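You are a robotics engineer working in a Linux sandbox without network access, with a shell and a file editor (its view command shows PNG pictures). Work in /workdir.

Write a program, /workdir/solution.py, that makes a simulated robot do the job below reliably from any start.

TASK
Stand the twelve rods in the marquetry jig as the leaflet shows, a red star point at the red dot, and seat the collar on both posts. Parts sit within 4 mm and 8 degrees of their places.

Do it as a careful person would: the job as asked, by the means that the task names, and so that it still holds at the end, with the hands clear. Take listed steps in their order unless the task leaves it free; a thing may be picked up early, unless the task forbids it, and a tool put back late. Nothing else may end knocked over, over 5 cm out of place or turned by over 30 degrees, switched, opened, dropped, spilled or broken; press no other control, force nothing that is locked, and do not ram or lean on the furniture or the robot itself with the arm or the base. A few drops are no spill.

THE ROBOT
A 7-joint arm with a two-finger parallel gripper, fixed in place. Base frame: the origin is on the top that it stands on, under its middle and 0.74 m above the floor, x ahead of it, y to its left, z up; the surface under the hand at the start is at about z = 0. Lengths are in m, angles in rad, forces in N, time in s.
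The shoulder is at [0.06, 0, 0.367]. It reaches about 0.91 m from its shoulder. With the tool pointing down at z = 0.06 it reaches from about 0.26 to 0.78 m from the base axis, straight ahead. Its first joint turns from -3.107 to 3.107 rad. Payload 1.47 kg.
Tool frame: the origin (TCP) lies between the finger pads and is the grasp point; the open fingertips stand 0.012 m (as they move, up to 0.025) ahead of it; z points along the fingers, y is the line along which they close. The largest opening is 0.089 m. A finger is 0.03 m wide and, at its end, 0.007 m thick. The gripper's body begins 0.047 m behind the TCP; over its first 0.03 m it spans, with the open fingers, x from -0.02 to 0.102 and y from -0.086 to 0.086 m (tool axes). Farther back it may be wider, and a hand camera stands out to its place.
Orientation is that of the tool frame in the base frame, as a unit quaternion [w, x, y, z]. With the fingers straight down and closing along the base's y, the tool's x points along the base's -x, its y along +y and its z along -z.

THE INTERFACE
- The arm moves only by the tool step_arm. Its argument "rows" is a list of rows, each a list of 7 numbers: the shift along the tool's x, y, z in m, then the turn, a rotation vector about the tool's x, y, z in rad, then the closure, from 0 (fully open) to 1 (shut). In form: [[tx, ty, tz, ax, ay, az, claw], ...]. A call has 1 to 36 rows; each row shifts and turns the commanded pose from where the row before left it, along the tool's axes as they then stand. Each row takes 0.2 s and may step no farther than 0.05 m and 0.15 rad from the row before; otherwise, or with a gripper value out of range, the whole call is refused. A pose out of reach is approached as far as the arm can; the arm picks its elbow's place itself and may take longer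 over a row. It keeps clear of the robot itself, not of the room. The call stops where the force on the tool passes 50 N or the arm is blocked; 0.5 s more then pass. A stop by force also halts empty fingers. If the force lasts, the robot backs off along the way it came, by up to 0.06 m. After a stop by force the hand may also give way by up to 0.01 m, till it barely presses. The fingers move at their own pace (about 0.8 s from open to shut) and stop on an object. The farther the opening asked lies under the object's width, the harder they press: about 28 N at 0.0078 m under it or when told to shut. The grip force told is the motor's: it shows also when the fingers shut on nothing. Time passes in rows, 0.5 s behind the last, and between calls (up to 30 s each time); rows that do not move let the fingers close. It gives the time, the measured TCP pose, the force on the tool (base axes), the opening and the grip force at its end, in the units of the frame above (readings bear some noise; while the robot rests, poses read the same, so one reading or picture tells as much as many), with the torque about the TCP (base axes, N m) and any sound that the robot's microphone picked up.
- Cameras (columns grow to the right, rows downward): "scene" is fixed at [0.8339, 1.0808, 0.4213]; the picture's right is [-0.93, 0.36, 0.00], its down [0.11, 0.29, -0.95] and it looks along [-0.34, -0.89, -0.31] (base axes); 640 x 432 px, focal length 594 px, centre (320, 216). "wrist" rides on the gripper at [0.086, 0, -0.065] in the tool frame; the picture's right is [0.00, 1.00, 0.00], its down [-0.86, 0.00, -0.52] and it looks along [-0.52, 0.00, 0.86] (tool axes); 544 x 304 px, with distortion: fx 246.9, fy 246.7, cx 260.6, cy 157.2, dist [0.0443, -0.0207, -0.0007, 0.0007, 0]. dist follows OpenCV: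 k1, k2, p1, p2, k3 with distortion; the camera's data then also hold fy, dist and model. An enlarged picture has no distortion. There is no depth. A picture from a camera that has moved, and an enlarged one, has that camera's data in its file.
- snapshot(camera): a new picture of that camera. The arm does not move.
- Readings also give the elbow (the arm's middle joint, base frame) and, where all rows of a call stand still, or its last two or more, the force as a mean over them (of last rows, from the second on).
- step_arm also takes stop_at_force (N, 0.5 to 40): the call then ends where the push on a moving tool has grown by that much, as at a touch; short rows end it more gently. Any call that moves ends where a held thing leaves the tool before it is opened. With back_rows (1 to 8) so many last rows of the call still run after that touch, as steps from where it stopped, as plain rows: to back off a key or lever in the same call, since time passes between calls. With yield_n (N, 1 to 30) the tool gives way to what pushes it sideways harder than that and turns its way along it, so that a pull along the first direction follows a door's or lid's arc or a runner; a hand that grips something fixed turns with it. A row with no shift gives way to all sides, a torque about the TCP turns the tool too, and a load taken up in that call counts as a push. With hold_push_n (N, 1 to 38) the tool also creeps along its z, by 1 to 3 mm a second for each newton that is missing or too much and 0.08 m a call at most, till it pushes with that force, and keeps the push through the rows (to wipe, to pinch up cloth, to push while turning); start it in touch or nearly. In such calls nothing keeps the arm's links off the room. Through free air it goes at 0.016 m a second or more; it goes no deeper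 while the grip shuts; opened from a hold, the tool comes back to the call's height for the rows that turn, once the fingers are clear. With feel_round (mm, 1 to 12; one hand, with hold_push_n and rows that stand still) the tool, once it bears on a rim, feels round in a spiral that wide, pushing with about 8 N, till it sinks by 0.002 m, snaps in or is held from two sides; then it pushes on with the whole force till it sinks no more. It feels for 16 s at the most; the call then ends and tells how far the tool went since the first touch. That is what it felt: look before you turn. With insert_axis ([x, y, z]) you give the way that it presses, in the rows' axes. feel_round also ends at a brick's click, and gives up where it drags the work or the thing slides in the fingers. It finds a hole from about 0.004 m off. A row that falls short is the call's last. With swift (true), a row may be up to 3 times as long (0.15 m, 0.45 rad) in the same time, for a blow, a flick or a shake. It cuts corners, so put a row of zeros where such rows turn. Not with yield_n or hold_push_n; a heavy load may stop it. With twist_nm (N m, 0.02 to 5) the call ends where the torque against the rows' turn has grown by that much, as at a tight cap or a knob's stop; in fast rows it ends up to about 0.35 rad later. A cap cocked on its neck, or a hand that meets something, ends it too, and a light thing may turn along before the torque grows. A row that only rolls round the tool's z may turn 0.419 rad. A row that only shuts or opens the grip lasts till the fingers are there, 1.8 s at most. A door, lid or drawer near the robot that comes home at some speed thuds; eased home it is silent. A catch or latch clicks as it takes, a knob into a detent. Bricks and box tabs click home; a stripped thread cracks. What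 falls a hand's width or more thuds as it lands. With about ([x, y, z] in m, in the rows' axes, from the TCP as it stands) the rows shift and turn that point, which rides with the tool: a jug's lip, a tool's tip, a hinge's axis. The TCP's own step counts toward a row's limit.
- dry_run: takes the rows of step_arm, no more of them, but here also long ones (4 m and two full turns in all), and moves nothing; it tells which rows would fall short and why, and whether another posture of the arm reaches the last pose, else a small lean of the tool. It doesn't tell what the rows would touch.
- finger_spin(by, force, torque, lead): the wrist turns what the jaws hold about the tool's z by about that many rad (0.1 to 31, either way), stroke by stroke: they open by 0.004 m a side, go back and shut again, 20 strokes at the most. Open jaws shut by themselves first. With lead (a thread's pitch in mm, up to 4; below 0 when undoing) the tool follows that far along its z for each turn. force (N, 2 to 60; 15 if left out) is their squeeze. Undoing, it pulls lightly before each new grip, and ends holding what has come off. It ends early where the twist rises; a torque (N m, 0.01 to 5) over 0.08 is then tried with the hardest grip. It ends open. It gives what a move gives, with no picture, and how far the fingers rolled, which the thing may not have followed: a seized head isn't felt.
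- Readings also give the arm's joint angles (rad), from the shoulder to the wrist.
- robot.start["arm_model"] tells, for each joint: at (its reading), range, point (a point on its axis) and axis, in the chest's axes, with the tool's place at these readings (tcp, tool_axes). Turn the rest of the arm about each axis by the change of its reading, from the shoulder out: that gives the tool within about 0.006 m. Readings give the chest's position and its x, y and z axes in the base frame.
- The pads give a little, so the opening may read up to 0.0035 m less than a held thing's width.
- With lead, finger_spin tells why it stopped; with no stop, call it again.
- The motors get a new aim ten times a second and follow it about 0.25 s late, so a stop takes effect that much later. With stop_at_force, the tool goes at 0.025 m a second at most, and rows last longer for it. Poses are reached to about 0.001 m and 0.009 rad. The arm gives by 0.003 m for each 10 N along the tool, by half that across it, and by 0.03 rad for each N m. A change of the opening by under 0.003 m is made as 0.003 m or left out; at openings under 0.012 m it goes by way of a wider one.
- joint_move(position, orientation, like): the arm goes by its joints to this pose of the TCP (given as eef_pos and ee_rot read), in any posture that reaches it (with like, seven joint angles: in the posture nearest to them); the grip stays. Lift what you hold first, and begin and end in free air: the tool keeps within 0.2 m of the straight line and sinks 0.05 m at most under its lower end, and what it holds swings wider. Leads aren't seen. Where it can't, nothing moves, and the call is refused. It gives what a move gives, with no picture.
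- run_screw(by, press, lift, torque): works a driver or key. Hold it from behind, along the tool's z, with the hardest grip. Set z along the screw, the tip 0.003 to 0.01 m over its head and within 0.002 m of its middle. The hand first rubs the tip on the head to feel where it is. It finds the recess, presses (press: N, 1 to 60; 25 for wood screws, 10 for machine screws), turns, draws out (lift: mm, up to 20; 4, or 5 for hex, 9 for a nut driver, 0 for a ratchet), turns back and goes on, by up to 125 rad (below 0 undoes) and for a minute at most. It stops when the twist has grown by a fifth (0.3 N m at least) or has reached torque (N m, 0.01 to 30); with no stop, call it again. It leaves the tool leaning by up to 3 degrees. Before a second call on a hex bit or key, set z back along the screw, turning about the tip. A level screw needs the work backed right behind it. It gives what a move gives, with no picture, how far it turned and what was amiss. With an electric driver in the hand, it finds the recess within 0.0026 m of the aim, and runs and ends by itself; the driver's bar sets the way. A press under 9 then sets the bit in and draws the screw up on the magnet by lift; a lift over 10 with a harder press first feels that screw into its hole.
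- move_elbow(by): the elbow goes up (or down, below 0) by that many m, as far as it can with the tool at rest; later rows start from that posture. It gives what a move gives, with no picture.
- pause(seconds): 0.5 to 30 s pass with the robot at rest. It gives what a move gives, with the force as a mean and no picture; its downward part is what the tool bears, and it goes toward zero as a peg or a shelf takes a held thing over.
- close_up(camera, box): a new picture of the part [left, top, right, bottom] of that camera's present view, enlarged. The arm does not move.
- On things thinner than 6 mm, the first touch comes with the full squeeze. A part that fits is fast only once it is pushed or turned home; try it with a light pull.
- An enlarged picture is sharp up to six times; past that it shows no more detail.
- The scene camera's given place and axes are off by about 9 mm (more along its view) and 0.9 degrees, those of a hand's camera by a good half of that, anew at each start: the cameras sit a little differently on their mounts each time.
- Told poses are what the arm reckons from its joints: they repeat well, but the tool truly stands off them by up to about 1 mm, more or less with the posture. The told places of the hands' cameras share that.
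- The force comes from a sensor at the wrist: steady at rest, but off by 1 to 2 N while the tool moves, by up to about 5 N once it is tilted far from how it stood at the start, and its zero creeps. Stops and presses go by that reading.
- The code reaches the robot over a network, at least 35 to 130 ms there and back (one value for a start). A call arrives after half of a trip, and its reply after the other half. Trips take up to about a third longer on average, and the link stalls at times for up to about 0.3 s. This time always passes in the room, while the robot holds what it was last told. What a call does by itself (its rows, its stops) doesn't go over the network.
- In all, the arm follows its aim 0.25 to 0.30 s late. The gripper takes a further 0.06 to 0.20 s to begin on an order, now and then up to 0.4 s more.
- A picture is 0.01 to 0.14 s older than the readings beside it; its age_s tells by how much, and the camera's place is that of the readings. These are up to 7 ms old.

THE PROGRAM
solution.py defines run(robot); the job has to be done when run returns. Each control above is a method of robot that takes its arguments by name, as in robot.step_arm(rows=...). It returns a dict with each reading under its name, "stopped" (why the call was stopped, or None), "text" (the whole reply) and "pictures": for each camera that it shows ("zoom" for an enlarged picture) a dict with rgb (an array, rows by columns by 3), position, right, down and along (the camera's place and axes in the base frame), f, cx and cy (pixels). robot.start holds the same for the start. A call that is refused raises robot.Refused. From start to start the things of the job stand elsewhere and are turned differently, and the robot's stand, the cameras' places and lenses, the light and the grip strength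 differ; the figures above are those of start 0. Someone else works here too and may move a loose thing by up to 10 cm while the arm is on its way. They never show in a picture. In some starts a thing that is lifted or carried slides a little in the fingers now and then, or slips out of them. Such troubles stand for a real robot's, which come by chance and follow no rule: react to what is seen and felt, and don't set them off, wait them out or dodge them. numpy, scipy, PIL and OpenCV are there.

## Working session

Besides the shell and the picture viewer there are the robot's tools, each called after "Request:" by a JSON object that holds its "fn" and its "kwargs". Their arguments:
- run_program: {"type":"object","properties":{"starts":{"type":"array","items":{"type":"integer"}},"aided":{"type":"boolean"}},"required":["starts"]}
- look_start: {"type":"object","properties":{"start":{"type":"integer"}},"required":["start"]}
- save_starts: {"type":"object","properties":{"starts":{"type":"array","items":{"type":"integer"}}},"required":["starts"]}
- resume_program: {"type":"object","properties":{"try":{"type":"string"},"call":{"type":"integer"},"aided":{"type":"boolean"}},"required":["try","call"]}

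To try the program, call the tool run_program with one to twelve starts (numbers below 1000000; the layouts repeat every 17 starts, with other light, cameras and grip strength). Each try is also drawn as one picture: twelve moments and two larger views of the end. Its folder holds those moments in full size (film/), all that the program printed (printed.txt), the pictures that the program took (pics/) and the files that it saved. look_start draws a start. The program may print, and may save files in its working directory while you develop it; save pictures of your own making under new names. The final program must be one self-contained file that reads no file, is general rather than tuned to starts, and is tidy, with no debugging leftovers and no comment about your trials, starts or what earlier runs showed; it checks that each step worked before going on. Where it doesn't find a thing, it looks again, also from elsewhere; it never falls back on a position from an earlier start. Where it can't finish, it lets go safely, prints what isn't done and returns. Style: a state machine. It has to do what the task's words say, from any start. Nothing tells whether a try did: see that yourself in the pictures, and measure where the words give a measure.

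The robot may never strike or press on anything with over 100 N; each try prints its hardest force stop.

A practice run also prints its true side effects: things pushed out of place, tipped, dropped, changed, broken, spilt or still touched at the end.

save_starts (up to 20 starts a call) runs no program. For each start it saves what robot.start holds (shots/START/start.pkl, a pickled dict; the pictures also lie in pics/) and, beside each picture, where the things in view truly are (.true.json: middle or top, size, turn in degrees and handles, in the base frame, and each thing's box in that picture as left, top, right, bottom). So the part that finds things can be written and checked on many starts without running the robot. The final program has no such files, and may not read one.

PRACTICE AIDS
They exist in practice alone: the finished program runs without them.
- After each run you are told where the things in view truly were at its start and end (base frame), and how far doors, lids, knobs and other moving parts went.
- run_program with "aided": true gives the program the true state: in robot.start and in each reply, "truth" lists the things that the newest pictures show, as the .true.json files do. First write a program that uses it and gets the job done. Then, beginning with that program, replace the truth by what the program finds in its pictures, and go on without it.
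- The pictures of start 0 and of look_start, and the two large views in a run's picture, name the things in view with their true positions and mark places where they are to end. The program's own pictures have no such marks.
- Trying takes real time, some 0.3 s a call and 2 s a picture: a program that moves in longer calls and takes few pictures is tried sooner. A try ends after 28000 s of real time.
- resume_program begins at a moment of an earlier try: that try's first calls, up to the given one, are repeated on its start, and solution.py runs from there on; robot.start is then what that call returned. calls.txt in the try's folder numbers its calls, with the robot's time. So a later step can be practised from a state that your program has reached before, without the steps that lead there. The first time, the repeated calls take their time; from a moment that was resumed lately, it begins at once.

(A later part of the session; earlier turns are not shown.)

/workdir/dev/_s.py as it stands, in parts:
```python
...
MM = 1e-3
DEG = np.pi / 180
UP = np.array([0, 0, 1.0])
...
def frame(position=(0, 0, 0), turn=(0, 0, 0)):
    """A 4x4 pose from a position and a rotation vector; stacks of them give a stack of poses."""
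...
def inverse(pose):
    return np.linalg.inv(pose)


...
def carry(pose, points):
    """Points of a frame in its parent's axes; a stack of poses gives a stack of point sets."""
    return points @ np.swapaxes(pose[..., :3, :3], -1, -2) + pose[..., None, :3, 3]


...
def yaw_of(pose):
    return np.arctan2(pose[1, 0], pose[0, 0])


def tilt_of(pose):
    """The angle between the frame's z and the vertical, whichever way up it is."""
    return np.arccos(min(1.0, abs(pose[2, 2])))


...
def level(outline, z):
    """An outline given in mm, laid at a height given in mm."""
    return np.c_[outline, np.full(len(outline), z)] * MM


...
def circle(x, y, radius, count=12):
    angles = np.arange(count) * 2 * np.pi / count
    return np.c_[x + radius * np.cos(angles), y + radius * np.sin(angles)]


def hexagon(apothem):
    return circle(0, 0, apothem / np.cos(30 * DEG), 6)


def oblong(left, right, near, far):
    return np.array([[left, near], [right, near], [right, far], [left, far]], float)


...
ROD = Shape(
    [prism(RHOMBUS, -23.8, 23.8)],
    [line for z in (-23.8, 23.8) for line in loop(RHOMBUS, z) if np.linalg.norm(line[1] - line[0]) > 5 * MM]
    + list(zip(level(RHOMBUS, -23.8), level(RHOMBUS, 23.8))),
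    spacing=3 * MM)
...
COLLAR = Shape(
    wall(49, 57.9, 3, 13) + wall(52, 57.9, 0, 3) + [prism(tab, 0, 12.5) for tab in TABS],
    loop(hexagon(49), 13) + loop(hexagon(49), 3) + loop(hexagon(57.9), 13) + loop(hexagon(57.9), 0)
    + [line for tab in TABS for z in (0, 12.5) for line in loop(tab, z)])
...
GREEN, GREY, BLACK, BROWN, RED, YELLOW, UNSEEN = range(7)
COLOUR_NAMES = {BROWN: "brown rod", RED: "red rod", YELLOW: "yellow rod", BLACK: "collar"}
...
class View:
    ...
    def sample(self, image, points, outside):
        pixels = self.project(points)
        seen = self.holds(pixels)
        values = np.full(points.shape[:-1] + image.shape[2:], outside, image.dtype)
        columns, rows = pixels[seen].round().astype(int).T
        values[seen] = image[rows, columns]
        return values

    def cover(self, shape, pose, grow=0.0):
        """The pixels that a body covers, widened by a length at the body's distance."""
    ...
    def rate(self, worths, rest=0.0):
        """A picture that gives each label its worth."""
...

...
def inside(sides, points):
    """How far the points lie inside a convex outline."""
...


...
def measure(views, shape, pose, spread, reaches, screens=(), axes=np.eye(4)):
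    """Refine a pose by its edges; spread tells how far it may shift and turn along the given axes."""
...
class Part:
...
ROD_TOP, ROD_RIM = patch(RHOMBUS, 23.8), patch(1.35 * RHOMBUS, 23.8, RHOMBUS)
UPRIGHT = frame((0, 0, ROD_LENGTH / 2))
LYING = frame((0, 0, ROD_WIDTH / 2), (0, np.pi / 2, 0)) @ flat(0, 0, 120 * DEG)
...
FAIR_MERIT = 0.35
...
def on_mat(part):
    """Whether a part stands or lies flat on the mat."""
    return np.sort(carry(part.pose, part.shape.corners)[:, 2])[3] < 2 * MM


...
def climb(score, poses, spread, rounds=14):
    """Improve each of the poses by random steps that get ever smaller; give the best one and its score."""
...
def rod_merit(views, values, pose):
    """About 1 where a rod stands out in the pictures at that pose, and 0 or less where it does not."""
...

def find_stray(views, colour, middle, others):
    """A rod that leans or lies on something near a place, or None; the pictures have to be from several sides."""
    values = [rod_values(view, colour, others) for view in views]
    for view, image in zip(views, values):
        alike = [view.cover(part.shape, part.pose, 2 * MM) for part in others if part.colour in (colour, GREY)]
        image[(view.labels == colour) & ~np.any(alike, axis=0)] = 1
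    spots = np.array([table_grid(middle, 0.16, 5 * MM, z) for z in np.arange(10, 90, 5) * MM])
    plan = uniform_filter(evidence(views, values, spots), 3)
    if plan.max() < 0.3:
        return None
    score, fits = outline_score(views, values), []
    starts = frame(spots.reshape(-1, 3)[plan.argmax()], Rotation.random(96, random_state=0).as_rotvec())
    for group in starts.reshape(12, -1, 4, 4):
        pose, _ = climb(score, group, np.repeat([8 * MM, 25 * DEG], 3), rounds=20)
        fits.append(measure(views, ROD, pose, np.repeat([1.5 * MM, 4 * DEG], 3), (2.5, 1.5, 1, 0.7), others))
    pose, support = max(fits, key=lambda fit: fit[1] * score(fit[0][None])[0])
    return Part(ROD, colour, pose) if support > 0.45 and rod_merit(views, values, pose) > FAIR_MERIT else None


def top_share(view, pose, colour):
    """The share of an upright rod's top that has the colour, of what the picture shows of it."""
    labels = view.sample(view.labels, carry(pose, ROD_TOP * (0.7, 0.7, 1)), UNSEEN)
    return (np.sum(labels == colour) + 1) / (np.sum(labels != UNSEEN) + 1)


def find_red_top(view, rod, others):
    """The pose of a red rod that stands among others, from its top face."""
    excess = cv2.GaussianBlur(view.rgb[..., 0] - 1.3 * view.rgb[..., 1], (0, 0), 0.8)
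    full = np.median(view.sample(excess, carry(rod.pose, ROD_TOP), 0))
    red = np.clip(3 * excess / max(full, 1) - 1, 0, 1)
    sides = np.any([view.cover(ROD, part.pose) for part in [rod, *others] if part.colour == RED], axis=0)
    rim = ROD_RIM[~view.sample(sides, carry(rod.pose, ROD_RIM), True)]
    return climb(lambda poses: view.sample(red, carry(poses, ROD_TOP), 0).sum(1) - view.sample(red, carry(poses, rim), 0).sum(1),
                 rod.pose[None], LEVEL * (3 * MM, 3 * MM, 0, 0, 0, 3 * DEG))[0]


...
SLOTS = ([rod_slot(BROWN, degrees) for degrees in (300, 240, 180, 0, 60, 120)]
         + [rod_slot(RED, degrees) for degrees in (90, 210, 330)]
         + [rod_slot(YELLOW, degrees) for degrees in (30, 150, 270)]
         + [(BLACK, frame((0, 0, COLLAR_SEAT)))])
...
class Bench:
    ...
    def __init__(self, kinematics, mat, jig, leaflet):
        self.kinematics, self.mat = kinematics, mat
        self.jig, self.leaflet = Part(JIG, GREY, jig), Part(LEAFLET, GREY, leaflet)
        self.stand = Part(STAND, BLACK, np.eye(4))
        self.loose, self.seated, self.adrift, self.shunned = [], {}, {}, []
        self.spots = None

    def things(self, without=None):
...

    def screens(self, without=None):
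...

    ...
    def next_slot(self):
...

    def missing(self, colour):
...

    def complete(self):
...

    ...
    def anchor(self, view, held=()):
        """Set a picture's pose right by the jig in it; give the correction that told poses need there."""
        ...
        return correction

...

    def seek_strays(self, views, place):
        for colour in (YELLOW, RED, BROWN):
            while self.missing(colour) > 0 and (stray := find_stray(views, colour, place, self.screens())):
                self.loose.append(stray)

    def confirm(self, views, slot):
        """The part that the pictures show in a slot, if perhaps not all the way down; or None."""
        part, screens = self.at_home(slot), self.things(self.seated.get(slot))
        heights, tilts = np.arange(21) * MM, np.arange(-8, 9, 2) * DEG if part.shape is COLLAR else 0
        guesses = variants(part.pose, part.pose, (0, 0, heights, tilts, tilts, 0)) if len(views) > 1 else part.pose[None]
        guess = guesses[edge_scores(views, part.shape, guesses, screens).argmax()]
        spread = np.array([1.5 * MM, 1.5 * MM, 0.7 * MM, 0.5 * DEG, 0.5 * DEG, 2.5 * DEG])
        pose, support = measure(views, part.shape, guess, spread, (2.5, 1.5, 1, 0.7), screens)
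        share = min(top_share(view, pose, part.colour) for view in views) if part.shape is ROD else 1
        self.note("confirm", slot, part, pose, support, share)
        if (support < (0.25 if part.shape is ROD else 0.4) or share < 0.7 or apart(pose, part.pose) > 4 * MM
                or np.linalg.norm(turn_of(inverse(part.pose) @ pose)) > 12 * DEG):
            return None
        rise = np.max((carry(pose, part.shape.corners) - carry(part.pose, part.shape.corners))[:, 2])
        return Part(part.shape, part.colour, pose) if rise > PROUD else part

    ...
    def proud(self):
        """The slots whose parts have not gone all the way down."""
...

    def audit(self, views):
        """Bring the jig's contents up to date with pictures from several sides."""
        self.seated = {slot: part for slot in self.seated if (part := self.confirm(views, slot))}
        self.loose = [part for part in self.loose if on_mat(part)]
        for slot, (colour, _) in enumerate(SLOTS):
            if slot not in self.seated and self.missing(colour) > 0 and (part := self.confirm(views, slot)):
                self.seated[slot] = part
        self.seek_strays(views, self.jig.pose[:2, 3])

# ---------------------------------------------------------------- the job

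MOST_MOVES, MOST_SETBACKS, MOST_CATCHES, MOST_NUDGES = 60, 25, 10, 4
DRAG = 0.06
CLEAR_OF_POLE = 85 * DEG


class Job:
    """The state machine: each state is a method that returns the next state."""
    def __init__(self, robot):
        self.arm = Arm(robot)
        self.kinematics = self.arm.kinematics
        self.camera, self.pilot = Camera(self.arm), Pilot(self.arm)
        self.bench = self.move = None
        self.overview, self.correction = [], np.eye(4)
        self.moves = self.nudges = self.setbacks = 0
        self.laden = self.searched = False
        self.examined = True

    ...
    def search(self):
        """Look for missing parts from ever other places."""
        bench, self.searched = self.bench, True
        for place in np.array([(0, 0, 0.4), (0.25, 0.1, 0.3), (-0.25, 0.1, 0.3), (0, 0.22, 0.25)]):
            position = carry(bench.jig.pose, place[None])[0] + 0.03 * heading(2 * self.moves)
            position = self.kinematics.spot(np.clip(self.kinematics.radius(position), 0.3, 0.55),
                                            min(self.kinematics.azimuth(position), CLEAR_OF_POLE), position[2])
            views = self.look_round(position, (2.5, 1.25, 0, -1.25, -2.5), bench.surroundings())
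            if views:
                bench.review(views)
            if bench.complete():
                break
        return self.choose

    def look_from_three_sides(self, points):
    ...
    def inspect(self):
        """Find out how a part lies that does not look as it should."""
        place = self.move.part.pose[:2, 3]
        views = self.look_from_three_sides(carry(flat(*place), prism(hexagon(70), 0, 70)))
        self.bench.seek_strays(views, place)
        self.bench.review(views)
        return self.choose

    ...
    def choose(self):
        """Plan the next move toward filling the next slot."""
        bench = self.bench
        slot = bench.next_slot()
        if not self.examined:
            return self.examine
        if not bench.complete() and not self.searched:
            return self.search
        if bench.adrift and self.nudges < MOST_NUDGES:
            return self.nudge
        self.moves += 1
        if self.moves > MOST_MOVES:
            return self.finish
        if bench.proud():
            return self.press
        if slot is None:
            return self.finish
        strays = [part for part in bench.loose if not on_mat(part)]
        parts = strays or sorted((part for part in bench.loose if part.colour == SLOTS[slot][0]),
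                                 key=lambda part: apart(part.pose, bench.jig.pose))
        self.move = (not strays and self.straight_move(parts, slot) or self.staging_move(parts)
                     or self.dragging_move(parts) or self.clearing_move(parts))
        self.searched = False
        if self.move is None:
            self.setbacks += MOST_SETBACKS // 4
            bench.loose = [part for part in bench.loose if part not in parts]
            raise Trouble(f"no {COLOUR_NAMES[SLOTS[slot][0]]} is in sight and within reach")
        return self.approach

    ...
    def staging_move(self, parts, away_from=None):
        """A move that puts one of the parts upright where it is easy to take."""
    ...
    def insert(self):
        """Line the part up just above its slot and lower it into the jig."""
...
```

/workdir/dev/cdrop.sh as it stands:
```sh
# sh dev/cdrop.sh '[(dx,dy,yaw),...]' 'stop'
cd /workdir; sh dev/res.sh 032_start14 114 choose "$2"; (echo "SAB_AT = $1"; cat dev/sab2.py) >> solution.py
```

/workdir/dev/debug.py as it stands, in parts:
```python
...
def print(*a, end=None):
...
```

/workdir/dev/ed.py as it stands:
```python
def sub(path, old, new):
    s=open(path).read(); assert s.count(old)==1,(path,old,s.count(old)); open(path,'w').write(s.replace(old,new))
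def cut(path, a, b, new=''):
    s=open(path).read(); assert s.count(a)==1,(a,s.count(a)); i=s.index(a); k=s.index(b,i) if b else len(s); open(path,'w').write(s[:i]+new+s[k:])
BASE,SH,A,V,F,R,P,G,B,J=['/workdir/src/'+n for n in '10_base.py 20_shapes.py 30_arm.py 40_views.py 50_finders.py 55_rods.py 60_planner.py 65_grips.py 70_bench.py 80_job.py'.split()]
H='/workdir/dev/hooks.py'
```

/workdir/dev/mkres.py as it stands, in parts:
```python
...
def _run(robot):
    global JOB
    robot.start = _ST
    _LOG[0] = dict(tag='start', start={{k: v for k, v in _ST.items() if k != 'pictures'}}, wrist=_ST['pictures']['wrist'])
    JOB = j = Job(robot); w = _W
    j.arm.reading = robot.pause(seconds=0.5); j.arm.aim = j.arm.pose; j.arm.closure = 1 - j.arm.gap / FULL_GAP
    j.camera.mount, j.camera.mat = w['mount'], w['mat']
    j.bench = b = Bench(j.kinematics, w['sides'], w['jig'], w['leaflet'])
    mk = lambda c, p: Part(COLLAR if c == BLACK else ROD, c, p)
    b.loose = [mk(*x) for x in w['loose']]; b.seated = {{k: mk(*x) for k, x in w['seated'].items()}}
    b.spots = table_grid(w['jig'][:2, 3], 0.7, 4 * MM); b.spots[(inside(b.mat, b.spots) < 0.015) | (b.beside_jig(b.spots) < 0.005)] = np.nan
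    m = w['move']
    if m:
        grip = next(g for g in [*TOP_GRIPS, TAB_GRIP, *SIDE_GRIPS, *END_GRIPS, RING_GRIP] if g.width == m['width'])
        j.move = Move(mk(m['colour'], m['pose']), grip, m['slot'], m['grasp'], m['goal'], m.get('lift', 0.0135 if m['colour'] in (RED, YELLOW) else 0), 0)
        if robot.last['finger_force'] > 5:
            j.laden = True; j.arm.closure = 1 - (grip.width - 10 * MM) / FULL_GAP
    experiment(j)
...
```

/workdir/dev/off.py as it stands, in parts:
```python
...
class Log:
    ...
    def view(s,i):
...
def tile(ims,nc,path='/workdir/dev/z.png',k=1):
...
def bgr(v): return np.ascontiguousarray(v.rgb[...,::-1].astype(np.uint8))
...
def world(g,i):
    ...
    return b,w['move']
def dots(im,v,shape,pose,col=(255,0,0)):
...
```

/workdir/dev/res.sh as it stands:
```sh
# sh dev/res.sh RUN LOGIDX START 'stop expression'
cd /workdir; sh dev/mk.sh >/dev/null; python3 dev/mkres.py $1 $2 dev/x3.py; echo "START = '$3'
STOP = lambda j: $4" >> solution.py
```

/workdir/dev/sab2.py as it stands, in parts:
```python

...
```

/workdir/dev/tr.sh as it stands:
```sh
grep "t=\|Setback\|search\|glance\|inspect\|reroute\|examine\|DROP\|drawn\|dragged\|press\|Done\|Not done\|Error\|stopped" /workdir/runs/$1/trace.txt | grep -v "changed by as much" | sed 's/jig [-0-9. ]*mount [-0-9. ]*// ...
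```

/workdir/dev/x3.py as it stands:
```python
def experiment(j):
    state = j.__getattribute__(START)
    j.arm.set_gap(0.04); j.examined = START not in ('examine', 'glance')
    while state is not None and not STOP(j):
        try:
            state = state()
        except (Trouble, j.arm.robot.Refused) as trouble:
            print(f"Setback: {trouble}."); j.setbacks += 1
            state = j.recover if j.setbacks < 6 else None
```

Request:
{"fn": "resume_program", "kwargs": {"try": "032_start14", "call": 493, "aided": true}}

```text
start 14: the program ran to its end; ended at 666 s after 29 calls; force stops 0; side effects: none; picture: runs/035_start14/film.png
truly, at the start (base frame, m): red marquetry rod middle [0.455, 0.331, 0.025], turned 104.0 degrees; yellow marquetry rod middle [0.293, -0.037, 0.025], turned -153.0 degrees; red marquetry rod middle [0.697, 0.057, 0.025], turned -50.0 degrees; yellow marquetry rod middle [0.641, 0.272, 0.025], turned 115.0 degrees; red marquetry rod middle [0.537, -0.027, 0.025], turned 37.0 degrees; yellow marquetry rod middle [0.374, -0.072, 0.025], turned -145.0 degrees; brown marquetry rod middle [0.551, 0.383, 0.025], turned -139.0 degrees; brown marquetry rod middle [0.639, 0.103, 0.025], turned -88.0 degrees; brown marquetry rod middle [0.777, 0.274, 0.025], turned 46.0 degrees; brown marquetry rod middle [0.304, 0.158, 0.025], turned -167.0 degrees; brown marquetry rod middle [0.216, -0.073, 0.025], turned -135.0 degrees; brown marquetry rod middle [0.492, -0.072, 0.025], turned -137.0 degrees; clamping collar middle [0.398, -0.193, 0.007], turned -138.0 degrees; leaflet middle [0.703, -0.144, 0.133], turned -137.0 degrees
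truly, at the end (base frame, m): red marquetry rod middle [0.529, 0.138, 0.037], turned 15.0 degrees; yellow marquetry rod middle [0.521, 0.114, 0.037], turned 134.0 degrees; red marquetry rod middle [0.499, 0.107, 0.037], turned 74.0 degrees; yellow marquetry rod middle [0.511, 0.154, 0.037], turned 75.0 degrees; red marquetry rod middle [0.488, 0.148, 0.037], turned 135.0 degrees; yellow marquetry rod middle [0.482, 0.125, 0.037], turned 14.0 degrees; brown marquetry rod middle [0.536, 0.161, 0.037], turned -45.0 degrees; brown marquetry rod middle [0.546, 0.12, 0.037], turned -106.0 degrees; brown marquetry rod middle [0.464, 0.142, 0.037], turned 75.0 degrees; brown marquetry rod middle [0.517, 0.09, 0.037], turned 15.0 degrees; brown marquetry rod middle [0.494, 0.171, 0.037], turned 15.0 degrees; brown marquetry rod middle [0.476, 0.102, 0.037], turned 134.0 degrees; clamping collar middle [0.462, 0.168, 0.044], turned 62.0 degrees; leaflet middle [0.703, -0.144, 0.133], turned -137.0 degrees
!DROP -0.012 0.004 12
Setback: the part slipped out.
{'] t=': 1, 'caught': 0, 'search:': 0, 'inspect:': 0, 'examine:': 1, 'press:': 0, 'reroute:': 0, 'drawn': 0} real 33 s, cpu 7 s
```

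```bash
cd /workdir && sh dev/cdrop.sh '[(0.09,0.01,-25)]' 'j.setbacks>0 and j.examined and not j.bench.complete() and len(_LOG)>8'
```

```text
resume at call 493 493:look_at/look_from_three_sides/examine
```

Request:
{"fn": "resume_program", "kwargs": {"try": "032_start14", "call": 493, "aided": true}}

```text
start 14: the program ran to its end; ended at 666 s after 29 calls; force stops 0; side effects: none; picture: runs/036_start14/film.png
truly, at the start (base frame, m): red marquetry rod middle [0.455, 0.331, 0.025], turned 104.0 degrees; yellow marquetry rod middle [0.293, -0.037, 0.025], turned -153.0 degrees; red marquetry rod middle [0.697, 0.057, 0.025], turned -50.0 degrees; yellow marquetry rod middle [0.641, 0.272, 0.025], turned 115.0 degrees; red marquetry rod middle [0.537, -0.027, 0.025], turned 37.0 degrees; yellow marquetry rod middle [0.374, -0.072, 0.025], turned -145.0 degrees; brown marquetry rod middle [0.551, 0.383, 0.025], turned -139.0 degrees; brown marquetry rod middle [0.639, 0.103, 0.025], turned -88.0 degrees; brown marquetry rod middle [0.777, 0.274, 0.025], turned 46.0 degrees; brown marquetry rod middle [0.304, 0.158, 0.025], turned -167.0 degrees; brown marquetry rod middle [0.216, -0.073, 0.025], turned -135.0 degrees; brown marquetry rod middle [0.492, -0.072, 0.025], turned -137.0 degrees; clamping collar middle [0.398, -0.193, 0.007], turned -138.0 degrees; leaflet middle [0.703, -0.144, 0.133], turned -137.0 degrees
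truly, at the end (base frame, m): red marquetry rod middle [0.529, 0.138, 0.037], turned 15.0 degrees; yellow marquetry rod middle [0.521, 0.114, 0.037], turned 134.0 degrees; red marquetry rod middle [0.499, 0.107, 0.037], turned 75.0 degrees; yellow marquetry rod middle [0.511, 0.154, 0.037], turned 74.0 degrees; red marquetry rod middle [0.488, 0.148, 0.037], turned 135.0 degrees; yellow marquetry rod middle [0.482, 0.125, 0.037], turned 14.0 degrees; brown marquetry rod middle [0.535, 0.161, 0.037], turned -45.0 degrees; brown marquetry rod middle [0.546, 0.12, 0.037], turned -106.0 degrees; brown marquetry rod middle [0.464, 0.142, 0.037], turned 75.0 degrees; brown marquetry rod middle [0.516, 0.09, 0.037], turned 15.0 degrees; brown marquetry rod middle [0.494, 0.171, 0.037], turned 16.0 degrees; brown marquetry rod middle [0.475, 0.101, 0.037], turned 135.0 degrees; clamping collar middle [0.563, 0.216, 0.039], turned -2.0 degrees; leaflet middle [0.703, -0.144, 0.133], turned -137.0 degrees
!DROP 0.09 0.01 -25
Setback: the part slipped out.
{'] t=': 1, 'caught': 0, 'search:': 0, 'inspect:': 0, 'examine:': 1, 'press:': 0, 'reroute:': 0, 'drawn': 0} real 29 s, cpu 3 s
```

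```bash
cd /workdir && grep "confirm 12" runs/0[23]*/trace.txt | cut -c6-150; cd dev; python3 - <<'E'
from off import *
ims=[]
for r in ('034','035','036'):
    g=Log(r+'_start14');n=len(g.L)
    print([t for t in g.L[-1]['truth'] or [] if 'collar' in t['name']])
    for i in range(n-3,n):
        world(g,i);v=g.view(i);ims.append(bgr(v))
tile(ims,3)
E
```

```text
024_start13/trace.txt:   [498|113] confirm 12 sup 0.93 share 1.00 off 0.5 0.3 0.3 yaw 0.1 | true-own 0.3 -0.2 0.2 yaw -0.2 tilt 0
024_start13/trace.txt:   [504|116] confirm 12 sup 0.85 share 1.00 off 0.7 0.3 -0.0 yaw 0.1 | true-own 0.1 -0.2 0.5 yaw -0.2 tilt 0
024_start3/trace.txt:   [491|113] confirm 12 sup 0.94 share 1.00 off -0.4 -0.6 0.5 yaw -0.1 | true-own -0.1 0.2 -0.0 yaw 0.2 tilt 0
024_start3/trace.txt:   [497|116] confirm 12 sup 0.80 share 1.00 off -0.7 -0.6 0.0 yaw -0.1 | true-own 0.0 0.3 0.5 yaw 0.2 tilt 0
030_start11/trace.txt:   [682|159] confirm 12 sup 0.81 share 1.00 off 0.0 0.3 0.0 yaw -0.1 | true-own 0.1 -0.3 0.5 yaw -0.0 tilt 0
030_start12/trace.txt:   [612|134] confirm 12 sup 0.83 share 1.00 off 0.0 -0.1 -0.0 yaw 0.1 | true-own -0.2 0.2 0.5 yaw -0.1 tilt 0
030_start7/trace.txt:   [789|181] confirm 12 sup 0.73 share 1.00 off -0.0 0.4 0.0 yaw -0.0 | true-own -0.5 0.1 0.5 yaw 0.1 tilt 0
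030_start8/trace.txt:   [703|175] confirm 12 sup 0.64 share 1.00 off -0.2 -0.2 0.2 yaw 0.3 | true-own -0.2 0.3 0.3 yaw -0.5 tilt 0
032_start14/trace.txt:   [534|124] confirm 12 sup 0.77 share 1.00 off 0.5 0.3 -0.0 yaw 0.3 | true-own 0.3 -0.5 0.5 yaw -0.4 tilt 0
032_start16/trace.txt:   [714|166] confirm 12 sup 0.78 share 1.00 off 0.4 0.3 0.1 yaw -0.0 | true-own -0.1 -0.1 0.4 yaw 0.1 tilt 0
032_start18/trace.txt:   [670|151] confirm 12 sup 0.84 share 1.00 off 0.3 -0.5 0.1 yaw 0.1 | true-own -0.8 -0.2 0.4 yaw -0.1 tilt 0
032_start23/trace.txt:   [598|138] confirm 12 sup 0.77 share 1.00 off -0.0 -0.5 -0.1 yaw -0.2 | true-own 264.4 153.6 -37.4 yaw 9.3 tilt 0
032_start5/trace.txt:   [555|133] confirm 12 sup 0.81 share 1.00 off 0.1 -0.6 -0.0 yaw -0.0 | true-own 0.9 0.5 0.5 yaw 0.1 tilt 0
032_start9/trace.txt:   [681|157] confirm 12 sup 0.73 share 1.00 off 0.1 -0.4 -0.2 yaw 0.1 | true-own -0.3 0.5 0.7 yaw -0.0 tilt 0
033_start14/trace.txt:   [31|8] confirm 12 sup 0.29 share 1.00 off -0.0 -0.3 8.7 yaw 0.1 | true-own 86.1 -18.7 -15.2 yaw 26.8 tilt 34
034_start14/trace.txt:   [27|8] confirm 12 sup 0.32 share 1.00 off 0.5 -0.6 8.7 yaw 0.1 | true-own -116.5 25.1 -30.2 yaw -14.2 tilt 14
035_start14/trace.txt:   [29|8] confirm 12 sup 0.30 share 1.00 off -0.2 -0.5 8.7 yaw -0.2 | true-own -43.9 37.5 -9.2 yaw 17.0 tilt 36
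036_start14/trace.txt:   [29|8] confirm 12 sup 0.31 share 1.00 off 0.3 -0.4 8.6 yaw -0.1 | true-own 56.8 85.0 -14.1 yaw -47.0 tilt 30
[{'name': 'clamping collar', 'centre': [0.39, 0.156, 0.023], 'size': [0.2, 0.116, 0.013], 'yaw': 31.0, 'tilt': 14, 'foot_top_z': [-0.009, 0.055]}]
[{'name': 'clamping collar', 'centre': [0.462, 0.168, 0.044], 'size': [0.2, 0.116, 0.013], 'yaw': 62.0, 'tilt': 36, 'foot_top_z': [-0.014, 0.103]}]
[{'name': 'clamping collar', 'centre': [0.563, 0.216, 0.039], 'size': [0.2, 0.116, 0.013], 'yaw': -2.0, 'tilt': 30, 'foot_top_z': [-0.016, 0.094]}]
```

View /workdir/dev/z.png

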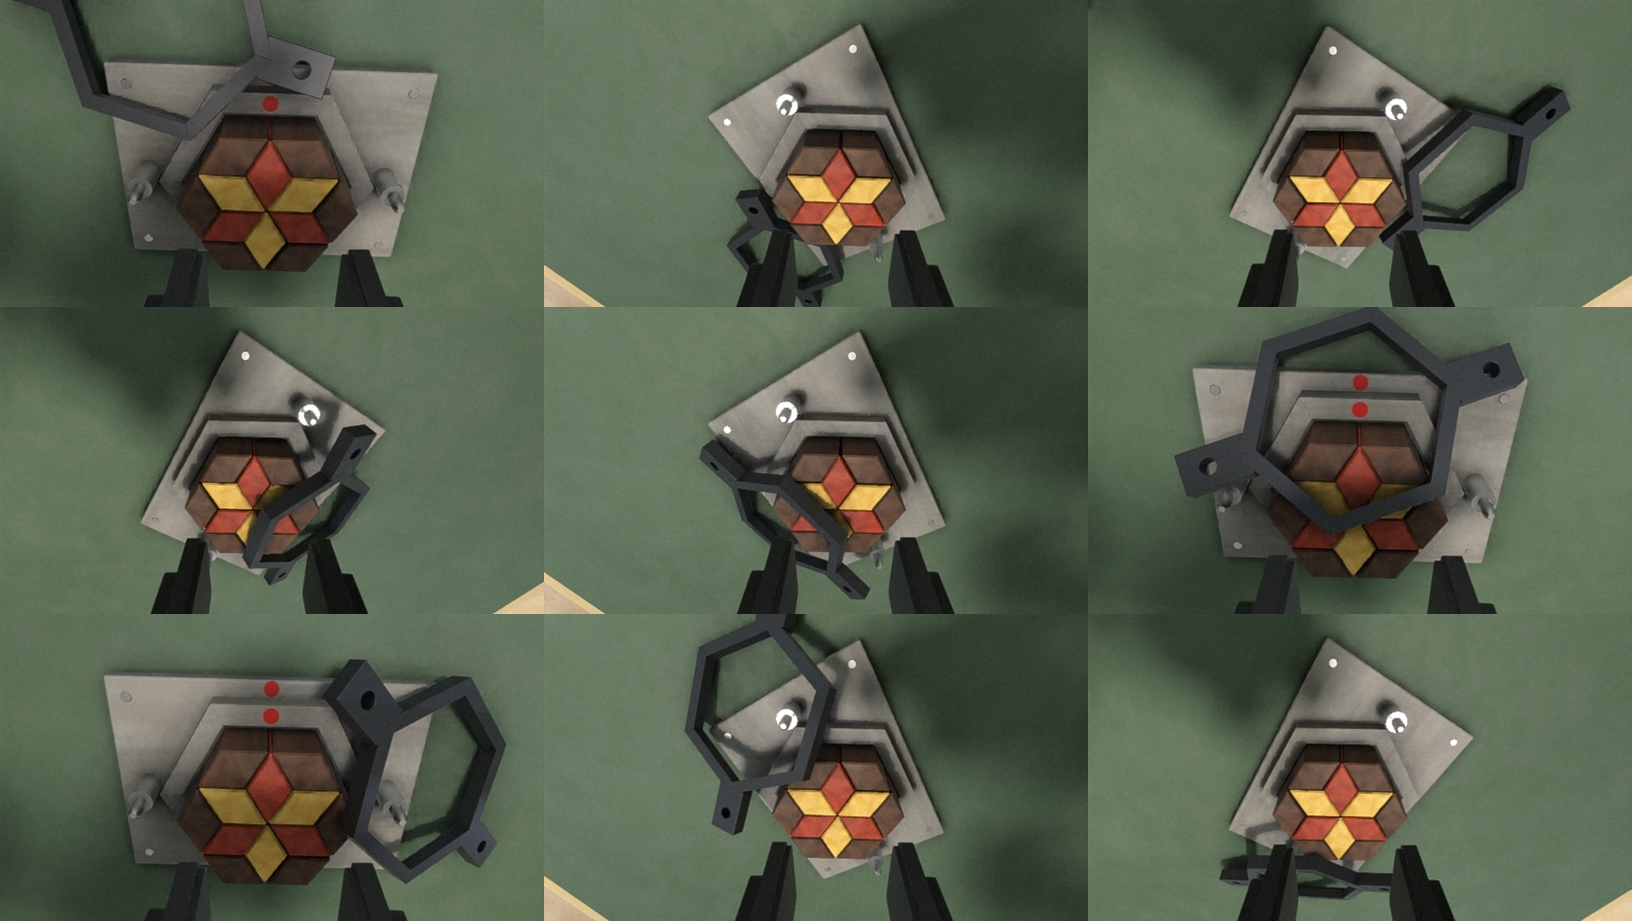

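```bash
cd /workdir && python3 - <<'E'
import sys;sys.path.insert(0,'dev')
from ed import *
sub(R,'''    return np.sort(carry(part.pose, part.shape.corners)[:, 2])[3] < 2 * MM''','''    heights = np.sort(carry(part.pose, part.shape.corners)[:, 2])
    return heights[len(heights) // 4] < 2 * MM''')
sub(R,'def find_stray(views, colour, middle, others):','def find_stray_rod(views, colour, middle, others):')
s=open(R).read().rstrip('\n')+'''


def find_stray_collar(views, middle, others):
    """The collar, if it leans or lies on something near a place, or None; the pictures have to be from several sides."""
    def score(poses):
        return sum(view.sample(image, carry(poses, COLLAR_CORE), 0).mean(1) for view, image in zip(views, images))

    images = []
    for view in views:
        values = view.rate({BLACK: 1, GREY: 1, GREEN: -1}, rest=-0.5)
        values[np.any([view.cover(part.shape, part.pose, 2 * MM) for part in others], axis=0) & (view.labels == GREY)] = 0
        images.append(cv2.GaussianBlur(np.nan_to_num(values), (0, 0), 4 * MM * view.focal / view.pose[2, 3]))
    fits, random = [], np.random.default_rng(0)
    for _ in range(12):
        x, y, z, roll, pitch, yaw = random.uniform(-1, 1, (6, 20000))
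        starts = (frame(np.c_[middle[0] + 0.15 * x, middle[1] + 0.15 * y, 0.035 * (1 + z)], np.c_[roll, pitch, 0 * yaw] * 0.8)
                  @ frame(turn=np.outer(yaw, UP * np.pi / 2)))
        pose, _ = climb(score, starts[np.argsort(-score(starts))[:10]], np.repeat([12 * MM, 10 * DEG], 3), rounds=30)
        fits.append(measure(views, COLLAR, pose, np.repeat([3 * MM, 3 * DEG], 3), (4, 2.5, 1.5, 1, 0.7), others))
    pose, support = max(fits, key=lambda fit: fit[1] * score(fit[0][None])[0])
    return Part(COLLAR, BLACK, pose) if support > 0.45 and score(pose[None])[0] > 0.3 else None

'''
open(R,'w').write(s)
sub(R,'UPRIGHT = frame(','''COLLAR_CORE = level(np.vstack([hexagon(53.5), circle(0, 0, 53.5)[1::2], oblong(-93, 93, -6, 6), oblong(-73, 73, -6, 6)]), 6.5)
UPRIGHT = frame(''')
sub(B,'''(stray := find_stray(views, colour, place, self.screens())):
                self.loose.append(stray)
''','''(stray := find_stray_rod(views, colour, place, self.screens())):
                self.loose.append(stray)
        if self.missing(BLACK) > 0 and (stray := find_stray_collar(views, place, self.things())):
            self.loose.append(stray)
''')
sub(B,'(0.25 if part.shape is ROD else 0.4)','(0.25 if part.shape is ROD else 0.48)')
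sub(J,'''            if bench.complete():
                break
        return self.choose
''','''            if bench.complete():
                return self.choose
        return self.inspect if self.move else self.choose
''')
sub(J,'''        self.laden = self.searched = False
        if self.move:''','''        if self.laden:
            self.move.part.pose = arm.pose @ inverse(self.move.grasp)
        self.laden = self.searched = False
        if self.move:''')
E
cd dev; cat > t5.py <<'E'
from off import *
import _s
ims=[]
om=_s.measure
def spy(*a,**k):
    r=om(*a,**k);print('%.2f'%r[1],end=' ');return r
_s.measure=spy
for r in ('033','034','035','036'):
    g=Log(r+'_start14');n=len(g.L)
    T=[t for t in g.L[-1]['truth'] or [] if 'collar' in t['name']][0]
    b,m=world(g,n-1);V=[g.view(i) for i in range(n-3,n)]
    for v in V: b.anchor(v)
    t=time.time();c=find_stray_collar(V,b.jig.pose[:2,3],b.things())
    print('\n',r,T['centre'],T['yaw'],T['tilt'],c and (carry(c.pose,np.array([[0,0,.0065]])),yaw_of(c.pose)/DEG,tilt_of(c.pose)/DEG),time.time()-t)
    for v in V: ims.append(dots(bgr(v),v,COLLAR,c.pose,(0,255,255)) if c else bgr(v))
    if c:
        b.loose=[c];b.spots[inside(b.mat,b.spots)<0.015]=np.nan
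        j=Job.__new__(Job);j.bench=b;j.kinematics=b.kinematics
        t=time.time();mv=j.staging_move([c]);print(mv and (mv.grip.width,mv.effort,tilt_of(mv.pick)/DEG,mv.goal[:3,3]),time.time()-t)
tile(ims,3,k=0.8)
E
python3 t5.py
```

```text
0.65 0.66 0.78 0.78 0.78 0.78 0.78 0.23 0.78 0.78 0.78 0.78 0.78 0.78 0.78 
 033 [0.592, 0.112, 0.038] 72.0 34 (array([[0.592, 0.112, 0.038]]), np.float64(72.02738220847296), np.float64(34.28225184405208)) 3.3104407787323
(0.024, np.float64(0.7335262384153187), np.float64(37.04042050109916), array([0.366, 0.331, 0.   ])) 3.1763763427734375
0.73 0.70 0.72 0.80 0.80 0.80 0.80 0.80 0.80 0.80 0.80 0.80 0.80 0.80 0.80 
 034 [0.39, 0.156, 0.023] 31.0 14 (array([[0.39 , 0.156, 0.023]]), np.float64(31.355597636798766), np.float64(14.229586428966849)) 3.0747783184051514
(0.024, np.float64(0.3859334859099904), np.float64(13.588756641006942), array([0.326, 0.291, 0.   ])) 3.0807676315307617
0.69 0.66 0.67 0.82 0.82 0.82 0.82 0.82 0.82 0.82 0.82 0.82 0.82 0.82 0.82 
 035 [0.462, 0.168, 0.044] 62.0 36 (array([[0.462, 0.167, 0.044]]), np.float64(62.23712239990375), np.float64(36.13544897719726)) 3.4282302856445312
(0.024, np.float64(0.3847496146342664), np.float64(36.13544897719726), array([0.326, 0.291, 0.   ])) 3.868666887283325
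0.77 0.66 0.65 0.83 0.83 0.83 0.83 0.83 0.83 0.83 0.83 0.83 0.83 0.83 0.83 
 036 [0.563, 0.216, 0.039] -2.0 30 (array([[0.563, 0.216, 0.039]]), np.float64(-1.3758948811784404), np.float64(29.94378789818601)) 3.2627437114715576
(0.024, np.float64(0.5337864368334349), np.float64(26.093087093747265), array([0.406, 0.371, 0.   ])) 3.8634164333343506
```

```bash
cd /workdir && sed -i 's/    for _ in range(12):\n        x, y, z/XX/' src/55_rods.py && python3 - <<'E'
import sys;sys.path.insert(0,'dev')
from ed import *
sub(R,'''    for _ in range(12):
        x, y, z''','''    for _ in range(6):
        x, y, z''')
E
sed -i 's/j.setbacks < 6/j.setbacks < 12/' dev/x3.py; sh dev/cdrop.sh '[(0.09,0.01,-25),(-0.012,0.004,12),(-0.07,0.11,-30),(0.0,-0.003,3),(0.16,-0.1,20)]' 'False'
```

```text
resume at call 493 493:look_at/look_from_three_sides/examine
```

Request:
{"fn": "resume_program", "kwargs": {"try": "032_start14", "call": 493, "aided": true}}

```text
start 14: the program ran to its end; ended at 1158 s after 342 calls; force stops 0; side effects: none; picture: runs/037_start14/film.png
truly, at the start (base frame, m): red marquetry rod middle [0.455, 0.331, 0.025], turned 104.0 degrees; yellow marquetry rod middle [0.293, -0.037, 0.025], turned -153.0 degrees; red marquetry rod middle [0.697, 0.057, 0.025], turned -50.0 degrees; yellow marquetry rod middle [0.641, 0.272, 0.025], turned 115.0 degrees; red marquetry rod middle [0.537, -0.027, 0.025], turned 37.0 degrees; yellow marquetry rod middle [0.374, -0.072, 0.025], turned -145.0 degrees; brown marquetry rod middle [0.551, 0.383, 0.025], turned -139.0 degrees; brown marquetry rod middle [0.639, 0.103, 0.025], turned -88.0 degrees; brown marquetry rod middle [0.777, 0.274, 0.025], turned 46.0 degrees; brown marquetry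 rod middle [0.304, 0.158, 0.025], turned -167.0 degrees; brown marquetry rod middle [0.216, -0.073, 0.025], turned -135.0 degrees; brown marquetry rod middle [0.492, -0.072, 0.025], turned -137.0 degrees; clamping collar middle [0.398, -0.193, 0.007], turned -138.0 degrees; leaflet middle [0.703, -0.144, 0.133], turned -137.0 degrees
truly, at the end (base frame, m): red marquetry rod middle [0.527, 0.137, 0.037], turned 15.0 degrees; yellow marquetry rod middle [0.521, 0.114, 0.037], turned 135.0 degrees; red marquetry rod middle [0.499, 0.107, 0.037], turned 75.0 degrees; yellow marquetry rod middle [0.511, 0.154, 0.037], turned 75.0 degrees; red marquetry rod middle [0.488, 0.148, 0.037], turned 135.0 degrees; yellow marquetry rod middle [0.482, 0.124, 0.037], turned 15.0 degrees; brown marquetry rod middle [0.534, 0.16, 0.037], turned -45.0 degrees; brown marquetry rod middle [0.544, 0.12, 0.037], turned -104.0 degrees; brown marquetry rod middle [0.465, 0.141, 0.037], turned 75.0 degrees; brown marquetry rod middle [0.516, 0.09, 0.037], turned 16.0 degrees; brown marquetry rod middle [0.494, 0.171, 0.037], turned 15.0 degrees; brown marquetry rod middle [0.476, 0.101, 0.037], turned 135.0 degrees; clamping collar middle [0.326, 0.291, 0.007], turned 30.0 degrees; leaflet middle [0.703, -0.144, 0.133], turned -137.0 degrees
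!DROP 0.09 0.01 -25
Setback: the part slipped out.
!DROP -0.012 0.004 12
Setback: the part slipped out.
Setback: the grip missed.
Setback: the grip missed.
Setback: the grip missed.
Setback: no brown rod is in sight and within reach.
{'] t=': 7, 'caught': 0, 'search:': 4, 'inspect:': 4, 'examine:': 7, 'press:': 0, 'reroute:': 0, 'drawn': 0} real 410 s, cpu 92 s
```

```bash
cd /workdir && grep -v "confirm [0-9] \|confirm 1[01]" $(ls -d runs/*_start14 | tail -1)/trace.txt | sed 's/jig [-0-9. ]*mount [-0-9. ]*//' | cut -c1-170
```

```text
[2] t=628 slot 12 collar at 0.402 -0.194 0.000 tilt 0 -> 0.506 0.131 0.038 w 24/38 lean 0/0 effort 0.5
   [5|1] sight sup 0.94 | true-own -0.9 0.2 0.5 yaw -0.2 tilt 0
   [7|2] sight sup 0.97 | true-own -0.9 0.2 0.5 yaw -0.1 tilt 0
   [10|3] grasp sup 0.94 shift 0.3 -0.5 -0.3 turn -0.0 0.1 -0.1 | true-own -0.6 0.3 0.4 yaw -0.2 tilt 0
!DROP 0.09 0.01 -25
Setback: the part slipped out.
[23] glance: missing [0, 0, 0, 1] seated 12 log 5
   [29|8] confirm 12 sup 0.26 share 1.00 off -0.9 -0.7 8.6 yaw 0.2 | true-own 54.6 100.2 -31.1 yaw -62.3 tilt 15
[29] examine: missing [0, 0, 0, 0] seated 12 log 8 STRAY 0.559 0.229 0.015 tilt 14 | true-own 0.5 -0.1 0.4 yaw -0.4 tilt 15
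[29] t=665 slot None collar at 0.559 0.229 0.015 tilt 14 -> 0.406 0.371 0.000 w 24/38 lean 14/0 effort 0.1
   [32|9] sight sup 0.94 | true-own -0.3 0.4 -0.3 yaw -0.5 tilt 15
   [34|10] sight sup 0.92 | true-own 0.1 0.4 -0.1 yaw -0.4 tilt 15
   [42|10] set down -0.3
[52] examine: missing [0, 0, 0, 0] seated 12 log 13
[52] t=712 slot 12 collar at 0.406 0.371 0.000 tilt 0 -> 0.506 0.131 0.038 w 24/38 lean 0/0 effort 0.5
   [55|14] sight sup 0.90 | true-own 0.4 0.0 0.5 yaw -0.1 tilt 0
   [57|15] sight sup 0.89 | true-own 0.5 -0.1 0.5 yaw -0.2 tilt 0
   [60|16] grasp sup 0.87 shift 0.4 -0.1 -0.4 turn -0.1 0.0 0.1 | true-own 0.6 -0.5 0.4 yaw -0.1 tilt 0
!DROP -0.012 0.004 12
Setback: the part slipped out.
[71] glance: missing [0, 0, 0, 1] seated 12 log 18
   [77|21] confirm 12 sup 0.23 share 1.00 off -0.4 0.1 8.5 yaw -0.2 | true-own -12.2 -8.8 5.0 yaw 25.1 tilt 25
[77] examine: missing [3, 0, 1, 0] seated 7 log 21 STRAY 0.521 0.134 0.043 tilt 28 | true-own 8.1 3.8 -5.9 yaw 1.7 tilt 0 STRAY 0.495 0.124 0.052 tilt 25 | true-own 0.4 -
[118] search: missing [1, 0, 1, 0] seated 7 log 41 STRAY 0.521 0.134 0.043 tilt 28 | true-own 8.1 3.8 -5.9 yaw 1.7 tilt 0 STRAY 0.495 0.124 0.052 tilt 25 | true-own 0.4 -
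[124] inspect: missing [1, 0, 0, 0] seated 7 log 44 STRAY 0.521 0.134 0.043 tilt 28 | true-own 8.1 3.8 -5.9 yaw 1.7 tilt 0 STRAY 0.495 0.124 0.052 tilt 25 | true-own 0.4 
[124] t=814 slot None red rod at 0.521 0.134 0.043 tilt 28 -> 0.386 0.271 0.025 w 46/62 lean 28/0 effort 2.8
   [127|45] sight sup 0.61 | true-own 7.2 4.4 -6.2 yaw 0.2 tilt 0
   [129|46] sight sup 0.47 | true-own 6.8 5.1 -6.2 yaw -1.4 tilt 0
Setback: the grip missed.
[137] glance: missing [1, 0, 0, 0] seated 7 log 48 STRAY 0.522 0.133 0.043 tilt 26 | true-own 4.8 3.1 -6.2 yaw -1.4 tilt 0 STRAY 0.495 0.124 0.052 tilt 25 | true-own -0.6
   [143|51] confirm 12 sup 0.26 share 1.00 off -0.0 -0.2 8.4 yaw -0.4 | true-own -13.7 -9.0 6.1 yaw 25.3 tilt 25
[143] examine: missing [1, 0, 1, 0] seated 7 log 51 STRAY 0.523 0.130 0.042 tilt 21 | true-own 3.6 6.2 -5.4 yaw -2.2 tilt 0 STRAY 0.495 0.124 0.052 tilt 25 | true-own -0.
[182] search: missing [1, 0, 1, 0] seated 7 log 70 STRAY 0.523 0.130 0.042 tilt 21 | true-own 3.6 6.2 -5.4 yaw -2.2 tilt 0 STRAY 0.495 0.124 0.052 tilt 25 | true-own -0.3
[188] inspect: missing [1, 0, 0, 0] seated 7 log 73 STRAY 0.523 0.130 0.042 tilt 21 | true-own 3.6 6.2 -5.4 yaw -2.2 tilt 0 STRAY 0.495 0.124 0.052 tilt 25 | true-own -0.
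[188] t=917 slot None red rod at 0.523 0.130 0.042 tilt 21 -> 0.446 -0.089 0.025 w 46/62 lean 15/15 effort 1.9
   [191|74] sight sup 0.70 | true-own 4.2 7.2 -5.1 yaw -2.1 tilt 0
   [193|75] sight sup 0.52 | true-own 4.0 7.8 -5.0 yaw -4.8 tilt 0
Setback: the grip missed.
[201] glance: missing [1, 0, 0, 0] seated 7 log 77 STRAY 0.523 0.128 0.042 tilt 21 | true-own 4.0 7.8 -5.0 yaw -4.8 tilt 0 STRAY 0.495 0.124 0.052 tilt 25 | true-own -0.3
   [207|80] confirm 12 sup 0.25 share 1.00 off -0.0 -0.1 8.3 yaw -0.2 | true-own -13.7 -9.1 6.2 yaw 25.1 tilt 25
[207] examine: missing [0, 0, 1, 0] seated 7 log 80 STRAY 0.523 0.131 0.041 tilt 19 | true-own 3.6 4.9 -4.5 yaw -3.8 tilt 0 STRAY 0.494 0.123 0.052 tilt 25 | true-own 0.1
[248] search: missing [2, 0, 1, 0] seated 7 log 100 STRAY 0.523 0.131 0.041 tilt 19 | true-own 3.6 4.9 -4.5 yaw -3.8 tilt 0 STRAY 0.494 0.123 0.052 tilt 25 | true-own 0.1
[254] inspect: missing [1, 0, 0, 0] seated 7 log 103 STRAY 0.523 0.131 0.041 tilt 19 | true-own 3.6 4.9 -4.5 yaw -3.8 tilt 0 STRAY 0.494 0.123 0.052 tilt 25 | true-own 0.
[254] t=1016 slot None red rod at 0.523 0.131 0.041 tilt 19 -> 0.386 0.271 0.025 w 46/62 lean 15/15 effort 4.2
   [257|104] sight sup 0.45 | true-own 3.3 5.2 -4.3 yaw -3.1 tilt 0
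   [259|105] sight sup 0.67 | true-own 2.8 6.3 -4.5 yaw -1.8 tilt 0
Setback: the grip missed.
[267] glance: missing [1, 0, 0, 0] seated 7 log 107 STRAY 0.524 0.130 0.042 tilt 20 | true-own 2.8 7.3 -4.5 yaw -1.8 tilt 0 STRAY 0.494 0.123 0.052 tilt 25 | true-own 0.1
   [273|110] confirm 12 sup 0.24 share 1.00 off 0.3 -0.5 7.4 yaw 0.1 | true-own -14.4 -8.8 7.1 yaw 24.7 tilt 25
[273] examine: missing [2, 1, 1, 0] seated 7 log 110 STRAY 0.494 0.123 0.052 tilt 25 | true-own 0.2 0.3 0.7 yaw -0.5 tilt 25
[314] search: missing [0, 1, 1, 0] seated 7 log 130 STRAY 0.494 0.123 0.052 tilt 25 | true-own 0.2 0.3 0.7 yaw -0.5 tilt 25
[320] inspect: missing [0, 0, 0, 0] seated 7 log 133 STRAY 0.494 0.123 0.052 tilt 25 | true-own 0.2 0.3 0.7 yaw -0.5 tilt 25 STRAY 0.501 0.149 0.045 tilt 32 | true-own 9.
[320] t=1115 slot None collar at 0.494 0.123 0.052 tilt 25 -> 0.326 0.291 0.000 w 24/38 lean 25/0 effort 0.2
   [323|134] sight sup 0.73 | true-own -0.6 0.2 0.7 yaw -0.3 tilt 25
   [325|135] sight sup 0.96 | true-own -0.8 0.2 0.1 yaw -0.6 tilt 25
   [332] step_arm stopped: stopped in row 8: the force on the tool changed by as much a F [0.2, -0.1, -0.7]
   [332|135] set down 0.3
[342] examine: missing [0, 0, 0, 0] seated 9 log 138
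Setback: no brown rod is in sight and within reach.
```

```bash
cd /workdir && python3 - <<'E'
import sys;sys.path.insert(0,'dev')
from ed import *
sub(R,'''"""A rod that leans or lies on something near a place, or None; the pictures have to be from several sides."""''','''"""A rod that leans or lies on something near a place, and its support; the pictures are from several sides."""''')
sub(R,'''    if plan.max() < 0.3:
        return None
''','''    if plan.max() < 0.3:
        return None, 0
''')
sub(R,'''    return Part(ROD, colour, pose) if support > 0.45 and rod_merit(views, values, pose) > FAIR_MERIT else None
''','''    return Part(ROD, colour, pose), support * (rod_merit(views, values, pose) > FAIR_MERIT)
''')
sub(R,'''"""The collar, if it leans or lies on something near a place, or None; the pictures have to be from several sides."""''','''"""The collar as it leans or lies on something near a place, and its support; the pictures are from several sides."""''')
sub(R,'''    return Part(COLLAR, BLACK, pose) if support > 0.45 and score(pose[None])[0] > 0.3 else None
''','''    return Part(COLLAR, BLACK, pose), support * (score(pose[None])[0] > 0.3)
''')
cut(R,'def top_share(','def find_red_top(','''def top_share(view, pose, colour, screens):
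    """The share of an upright rod's top that has the colour, of what the picture shows of it."""
    points = carry(pose, ROD_TOP * (0.7, 0.7, 1))
    labels = view.sample(view.labels, points, UNSEEN)
    for part in screens:
        labels[view.sample(view.cover(part.shape, part.pose, 1 * MM), points, False)] = UNSEEN
    return (np.sum(labels == colour) + 1) / (np.sum(labels != UNSEEN) + 1)


''')
cut(B,'    def seek_strays(','    def confirm(','''    def strays(self):
        return [part for part in self.loose if not on_mat(part)]

    def seek_stray(self, views, place):
        """Take note of the missing part that is best seen to lean or lie near a place; tell whether there is one."""
        fits = [find_stray_collar(views, place, self.things()) if colour == BLACK
                else find_stray_rod(views, colour, place, self.screens())
                for colour in COLOUR_NAMES if self.missing(colour) > 0]
        part, support = max(fits, key=lambda fit: fit[1], default=(None, 0))
        if support > 0.45:
            self.loose.append(part)
        return support > 0.45

''')
sub(B,'top_share(view, pose, part.colour) for view','top_share(view, pose, part.colour, self.strays()) for view')
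s=open(B).read();i=s.index('    def audit(')
open(B,'w').write(s[:i]+'''    def audit(self, views):
        """Bring the jig's contents up to date with pictures from several sides."""
        self.ever_filled |= set(self.seated)
        self.loose = [part for part in self.loose if on_mat(part)]
        self.seated = {slot: part for slot in self.ever_filled if (part := self.confirm(views, slot))}
        for part in self.loose[::-1]:
            if self.missing(part.colour) < 0:
                self.loose.remove(part)
        while True:
            for slot, (colour, _) in enumerate(SLOTS):
                if slot not in self.seated and self.missing(colour) > 0 and (part := self.confirm(views, slot)):
                    self.seated[slot] = part
            if not self.seek_stray(views, self.jig.pose[:2, 3]):
                break

''')
sub(B,'        self.spots = None\n','        self.ever_filled, self.spots = set(), None\n')
sub(J,'''        self.bench.seek_strays(views, place)
''','''        self.bench.seek_stray(views, place)
''')
sub(J,'''        slot = bench.next_slot()
        if not self.examined:
            return self.examine
        if not bench.complete() and not self.searched:
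            return self.search
        if bench.adrift and self.nudges < MOST_NUDGES:''','''        slot, strays = bench.next_slot(), bench.strays()
        if not self.examined:
            return self.examine
        if not (bench.complete() or strays or self.searched):
            return self.search
        if bench.adrift and not strays and self.nudges < MOST_NUDGES:''')
sub(J,'''        if bench.proud():
            return self.press''','''        if bench.proud() and not strays:
            return self.press''')
sub(J,'''        strays = [part for part in bench.loose if not on_mat(part)]
''','')
E
cd dev; cat > t6.py <<'E'
from off import *
g=Log('037_start14')
for i in (41,138):
    b,m=world(g,i);print([(p.colour,p.pose[:3,3]) for p in b.loose])
b,m=world(g,19);print(len(b.seated));V=[g.view(i) for i in (19,20,21)]
for v in V: b.anchor(v)
b.note=lambda w,slot,part,pose,sup,share: print(slot,'%.2f %.2f'%(sup,share),end=' | ')
t=time.time();b.audit(V);print('\n',sorted(b.seated),[(p.colour,p.pose[:3,3]) for p in b.loose],time.time()-t)
E
python3 t6.py
```

```text
[(4, array([0.521, 0.134, 0.043])), (2, array([0.495, 0.124, 0.052])), (3, array([1.161, 0.287, 0.025])), (3, array([1.121, 0.269, 0.012]))]
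[(3, array([1.135, 0.185, 0.025])), (3, array([1.195, 0.232, 0.025])), (3, array([1.101, 0.21 , 0.025])), (5, array([0.501, 0.149, 0.045])), (4, array([0.527, 0.136, 0.041])), (2, array([0.326, 0.291, 0.   ]))]
12
0 0.45 0.13 | 1 0.55 0.91 | 2 0.61 1.00 | 3 0.46 0.03 | 4 0.53 0.04 | 5 0.60 1.00 | 6 0.62 1.00 | 7 0.75 1.00 | 8 0.62 0.16 | 9 0.59 0.21 | 10 0.75 1.00 | 11 0.77 0.92 | 0 0.37 0.17 | 3 0.38 0.03 | 4 0.39 0.04 | 8 0.47 0.16 | 9 0.52 0.19 | 12 0.23 1.00 | 0 0.54 1.00 | 3 0.49 1.00 | 4 0.43 0.77 | 8 0.67 1.00 | 9 0.78 0.99 | 
 [0, 1, 2, 3, 4, 5, 6, 7, 8, 9, 10, 11] [(2, array([0.495, 0.124, 0.052]))] 5.632516860961914
```

```bash
cd /workdir && sed -i 's/b.spots\[(inside(b.mat, b.spots) < 0.015) | /b.spots[(inside(b.mat, b.spots) < 0.015) | (np.linalg.norm(b.spots, axis=-1) > 0.95) | /' dev/mkres.py && sh dev/cdrop.sh '[(-0.012,0.004,12),(-0.07,0.11,-30),(0.0,-0.003,3),(0.16,-0.1,20),(-0.1,0.01,10),(0.005,0.03,-15)]' 'False'
```

```text
resume at call 493 493:look_at/look_from_three_sides/examine
```

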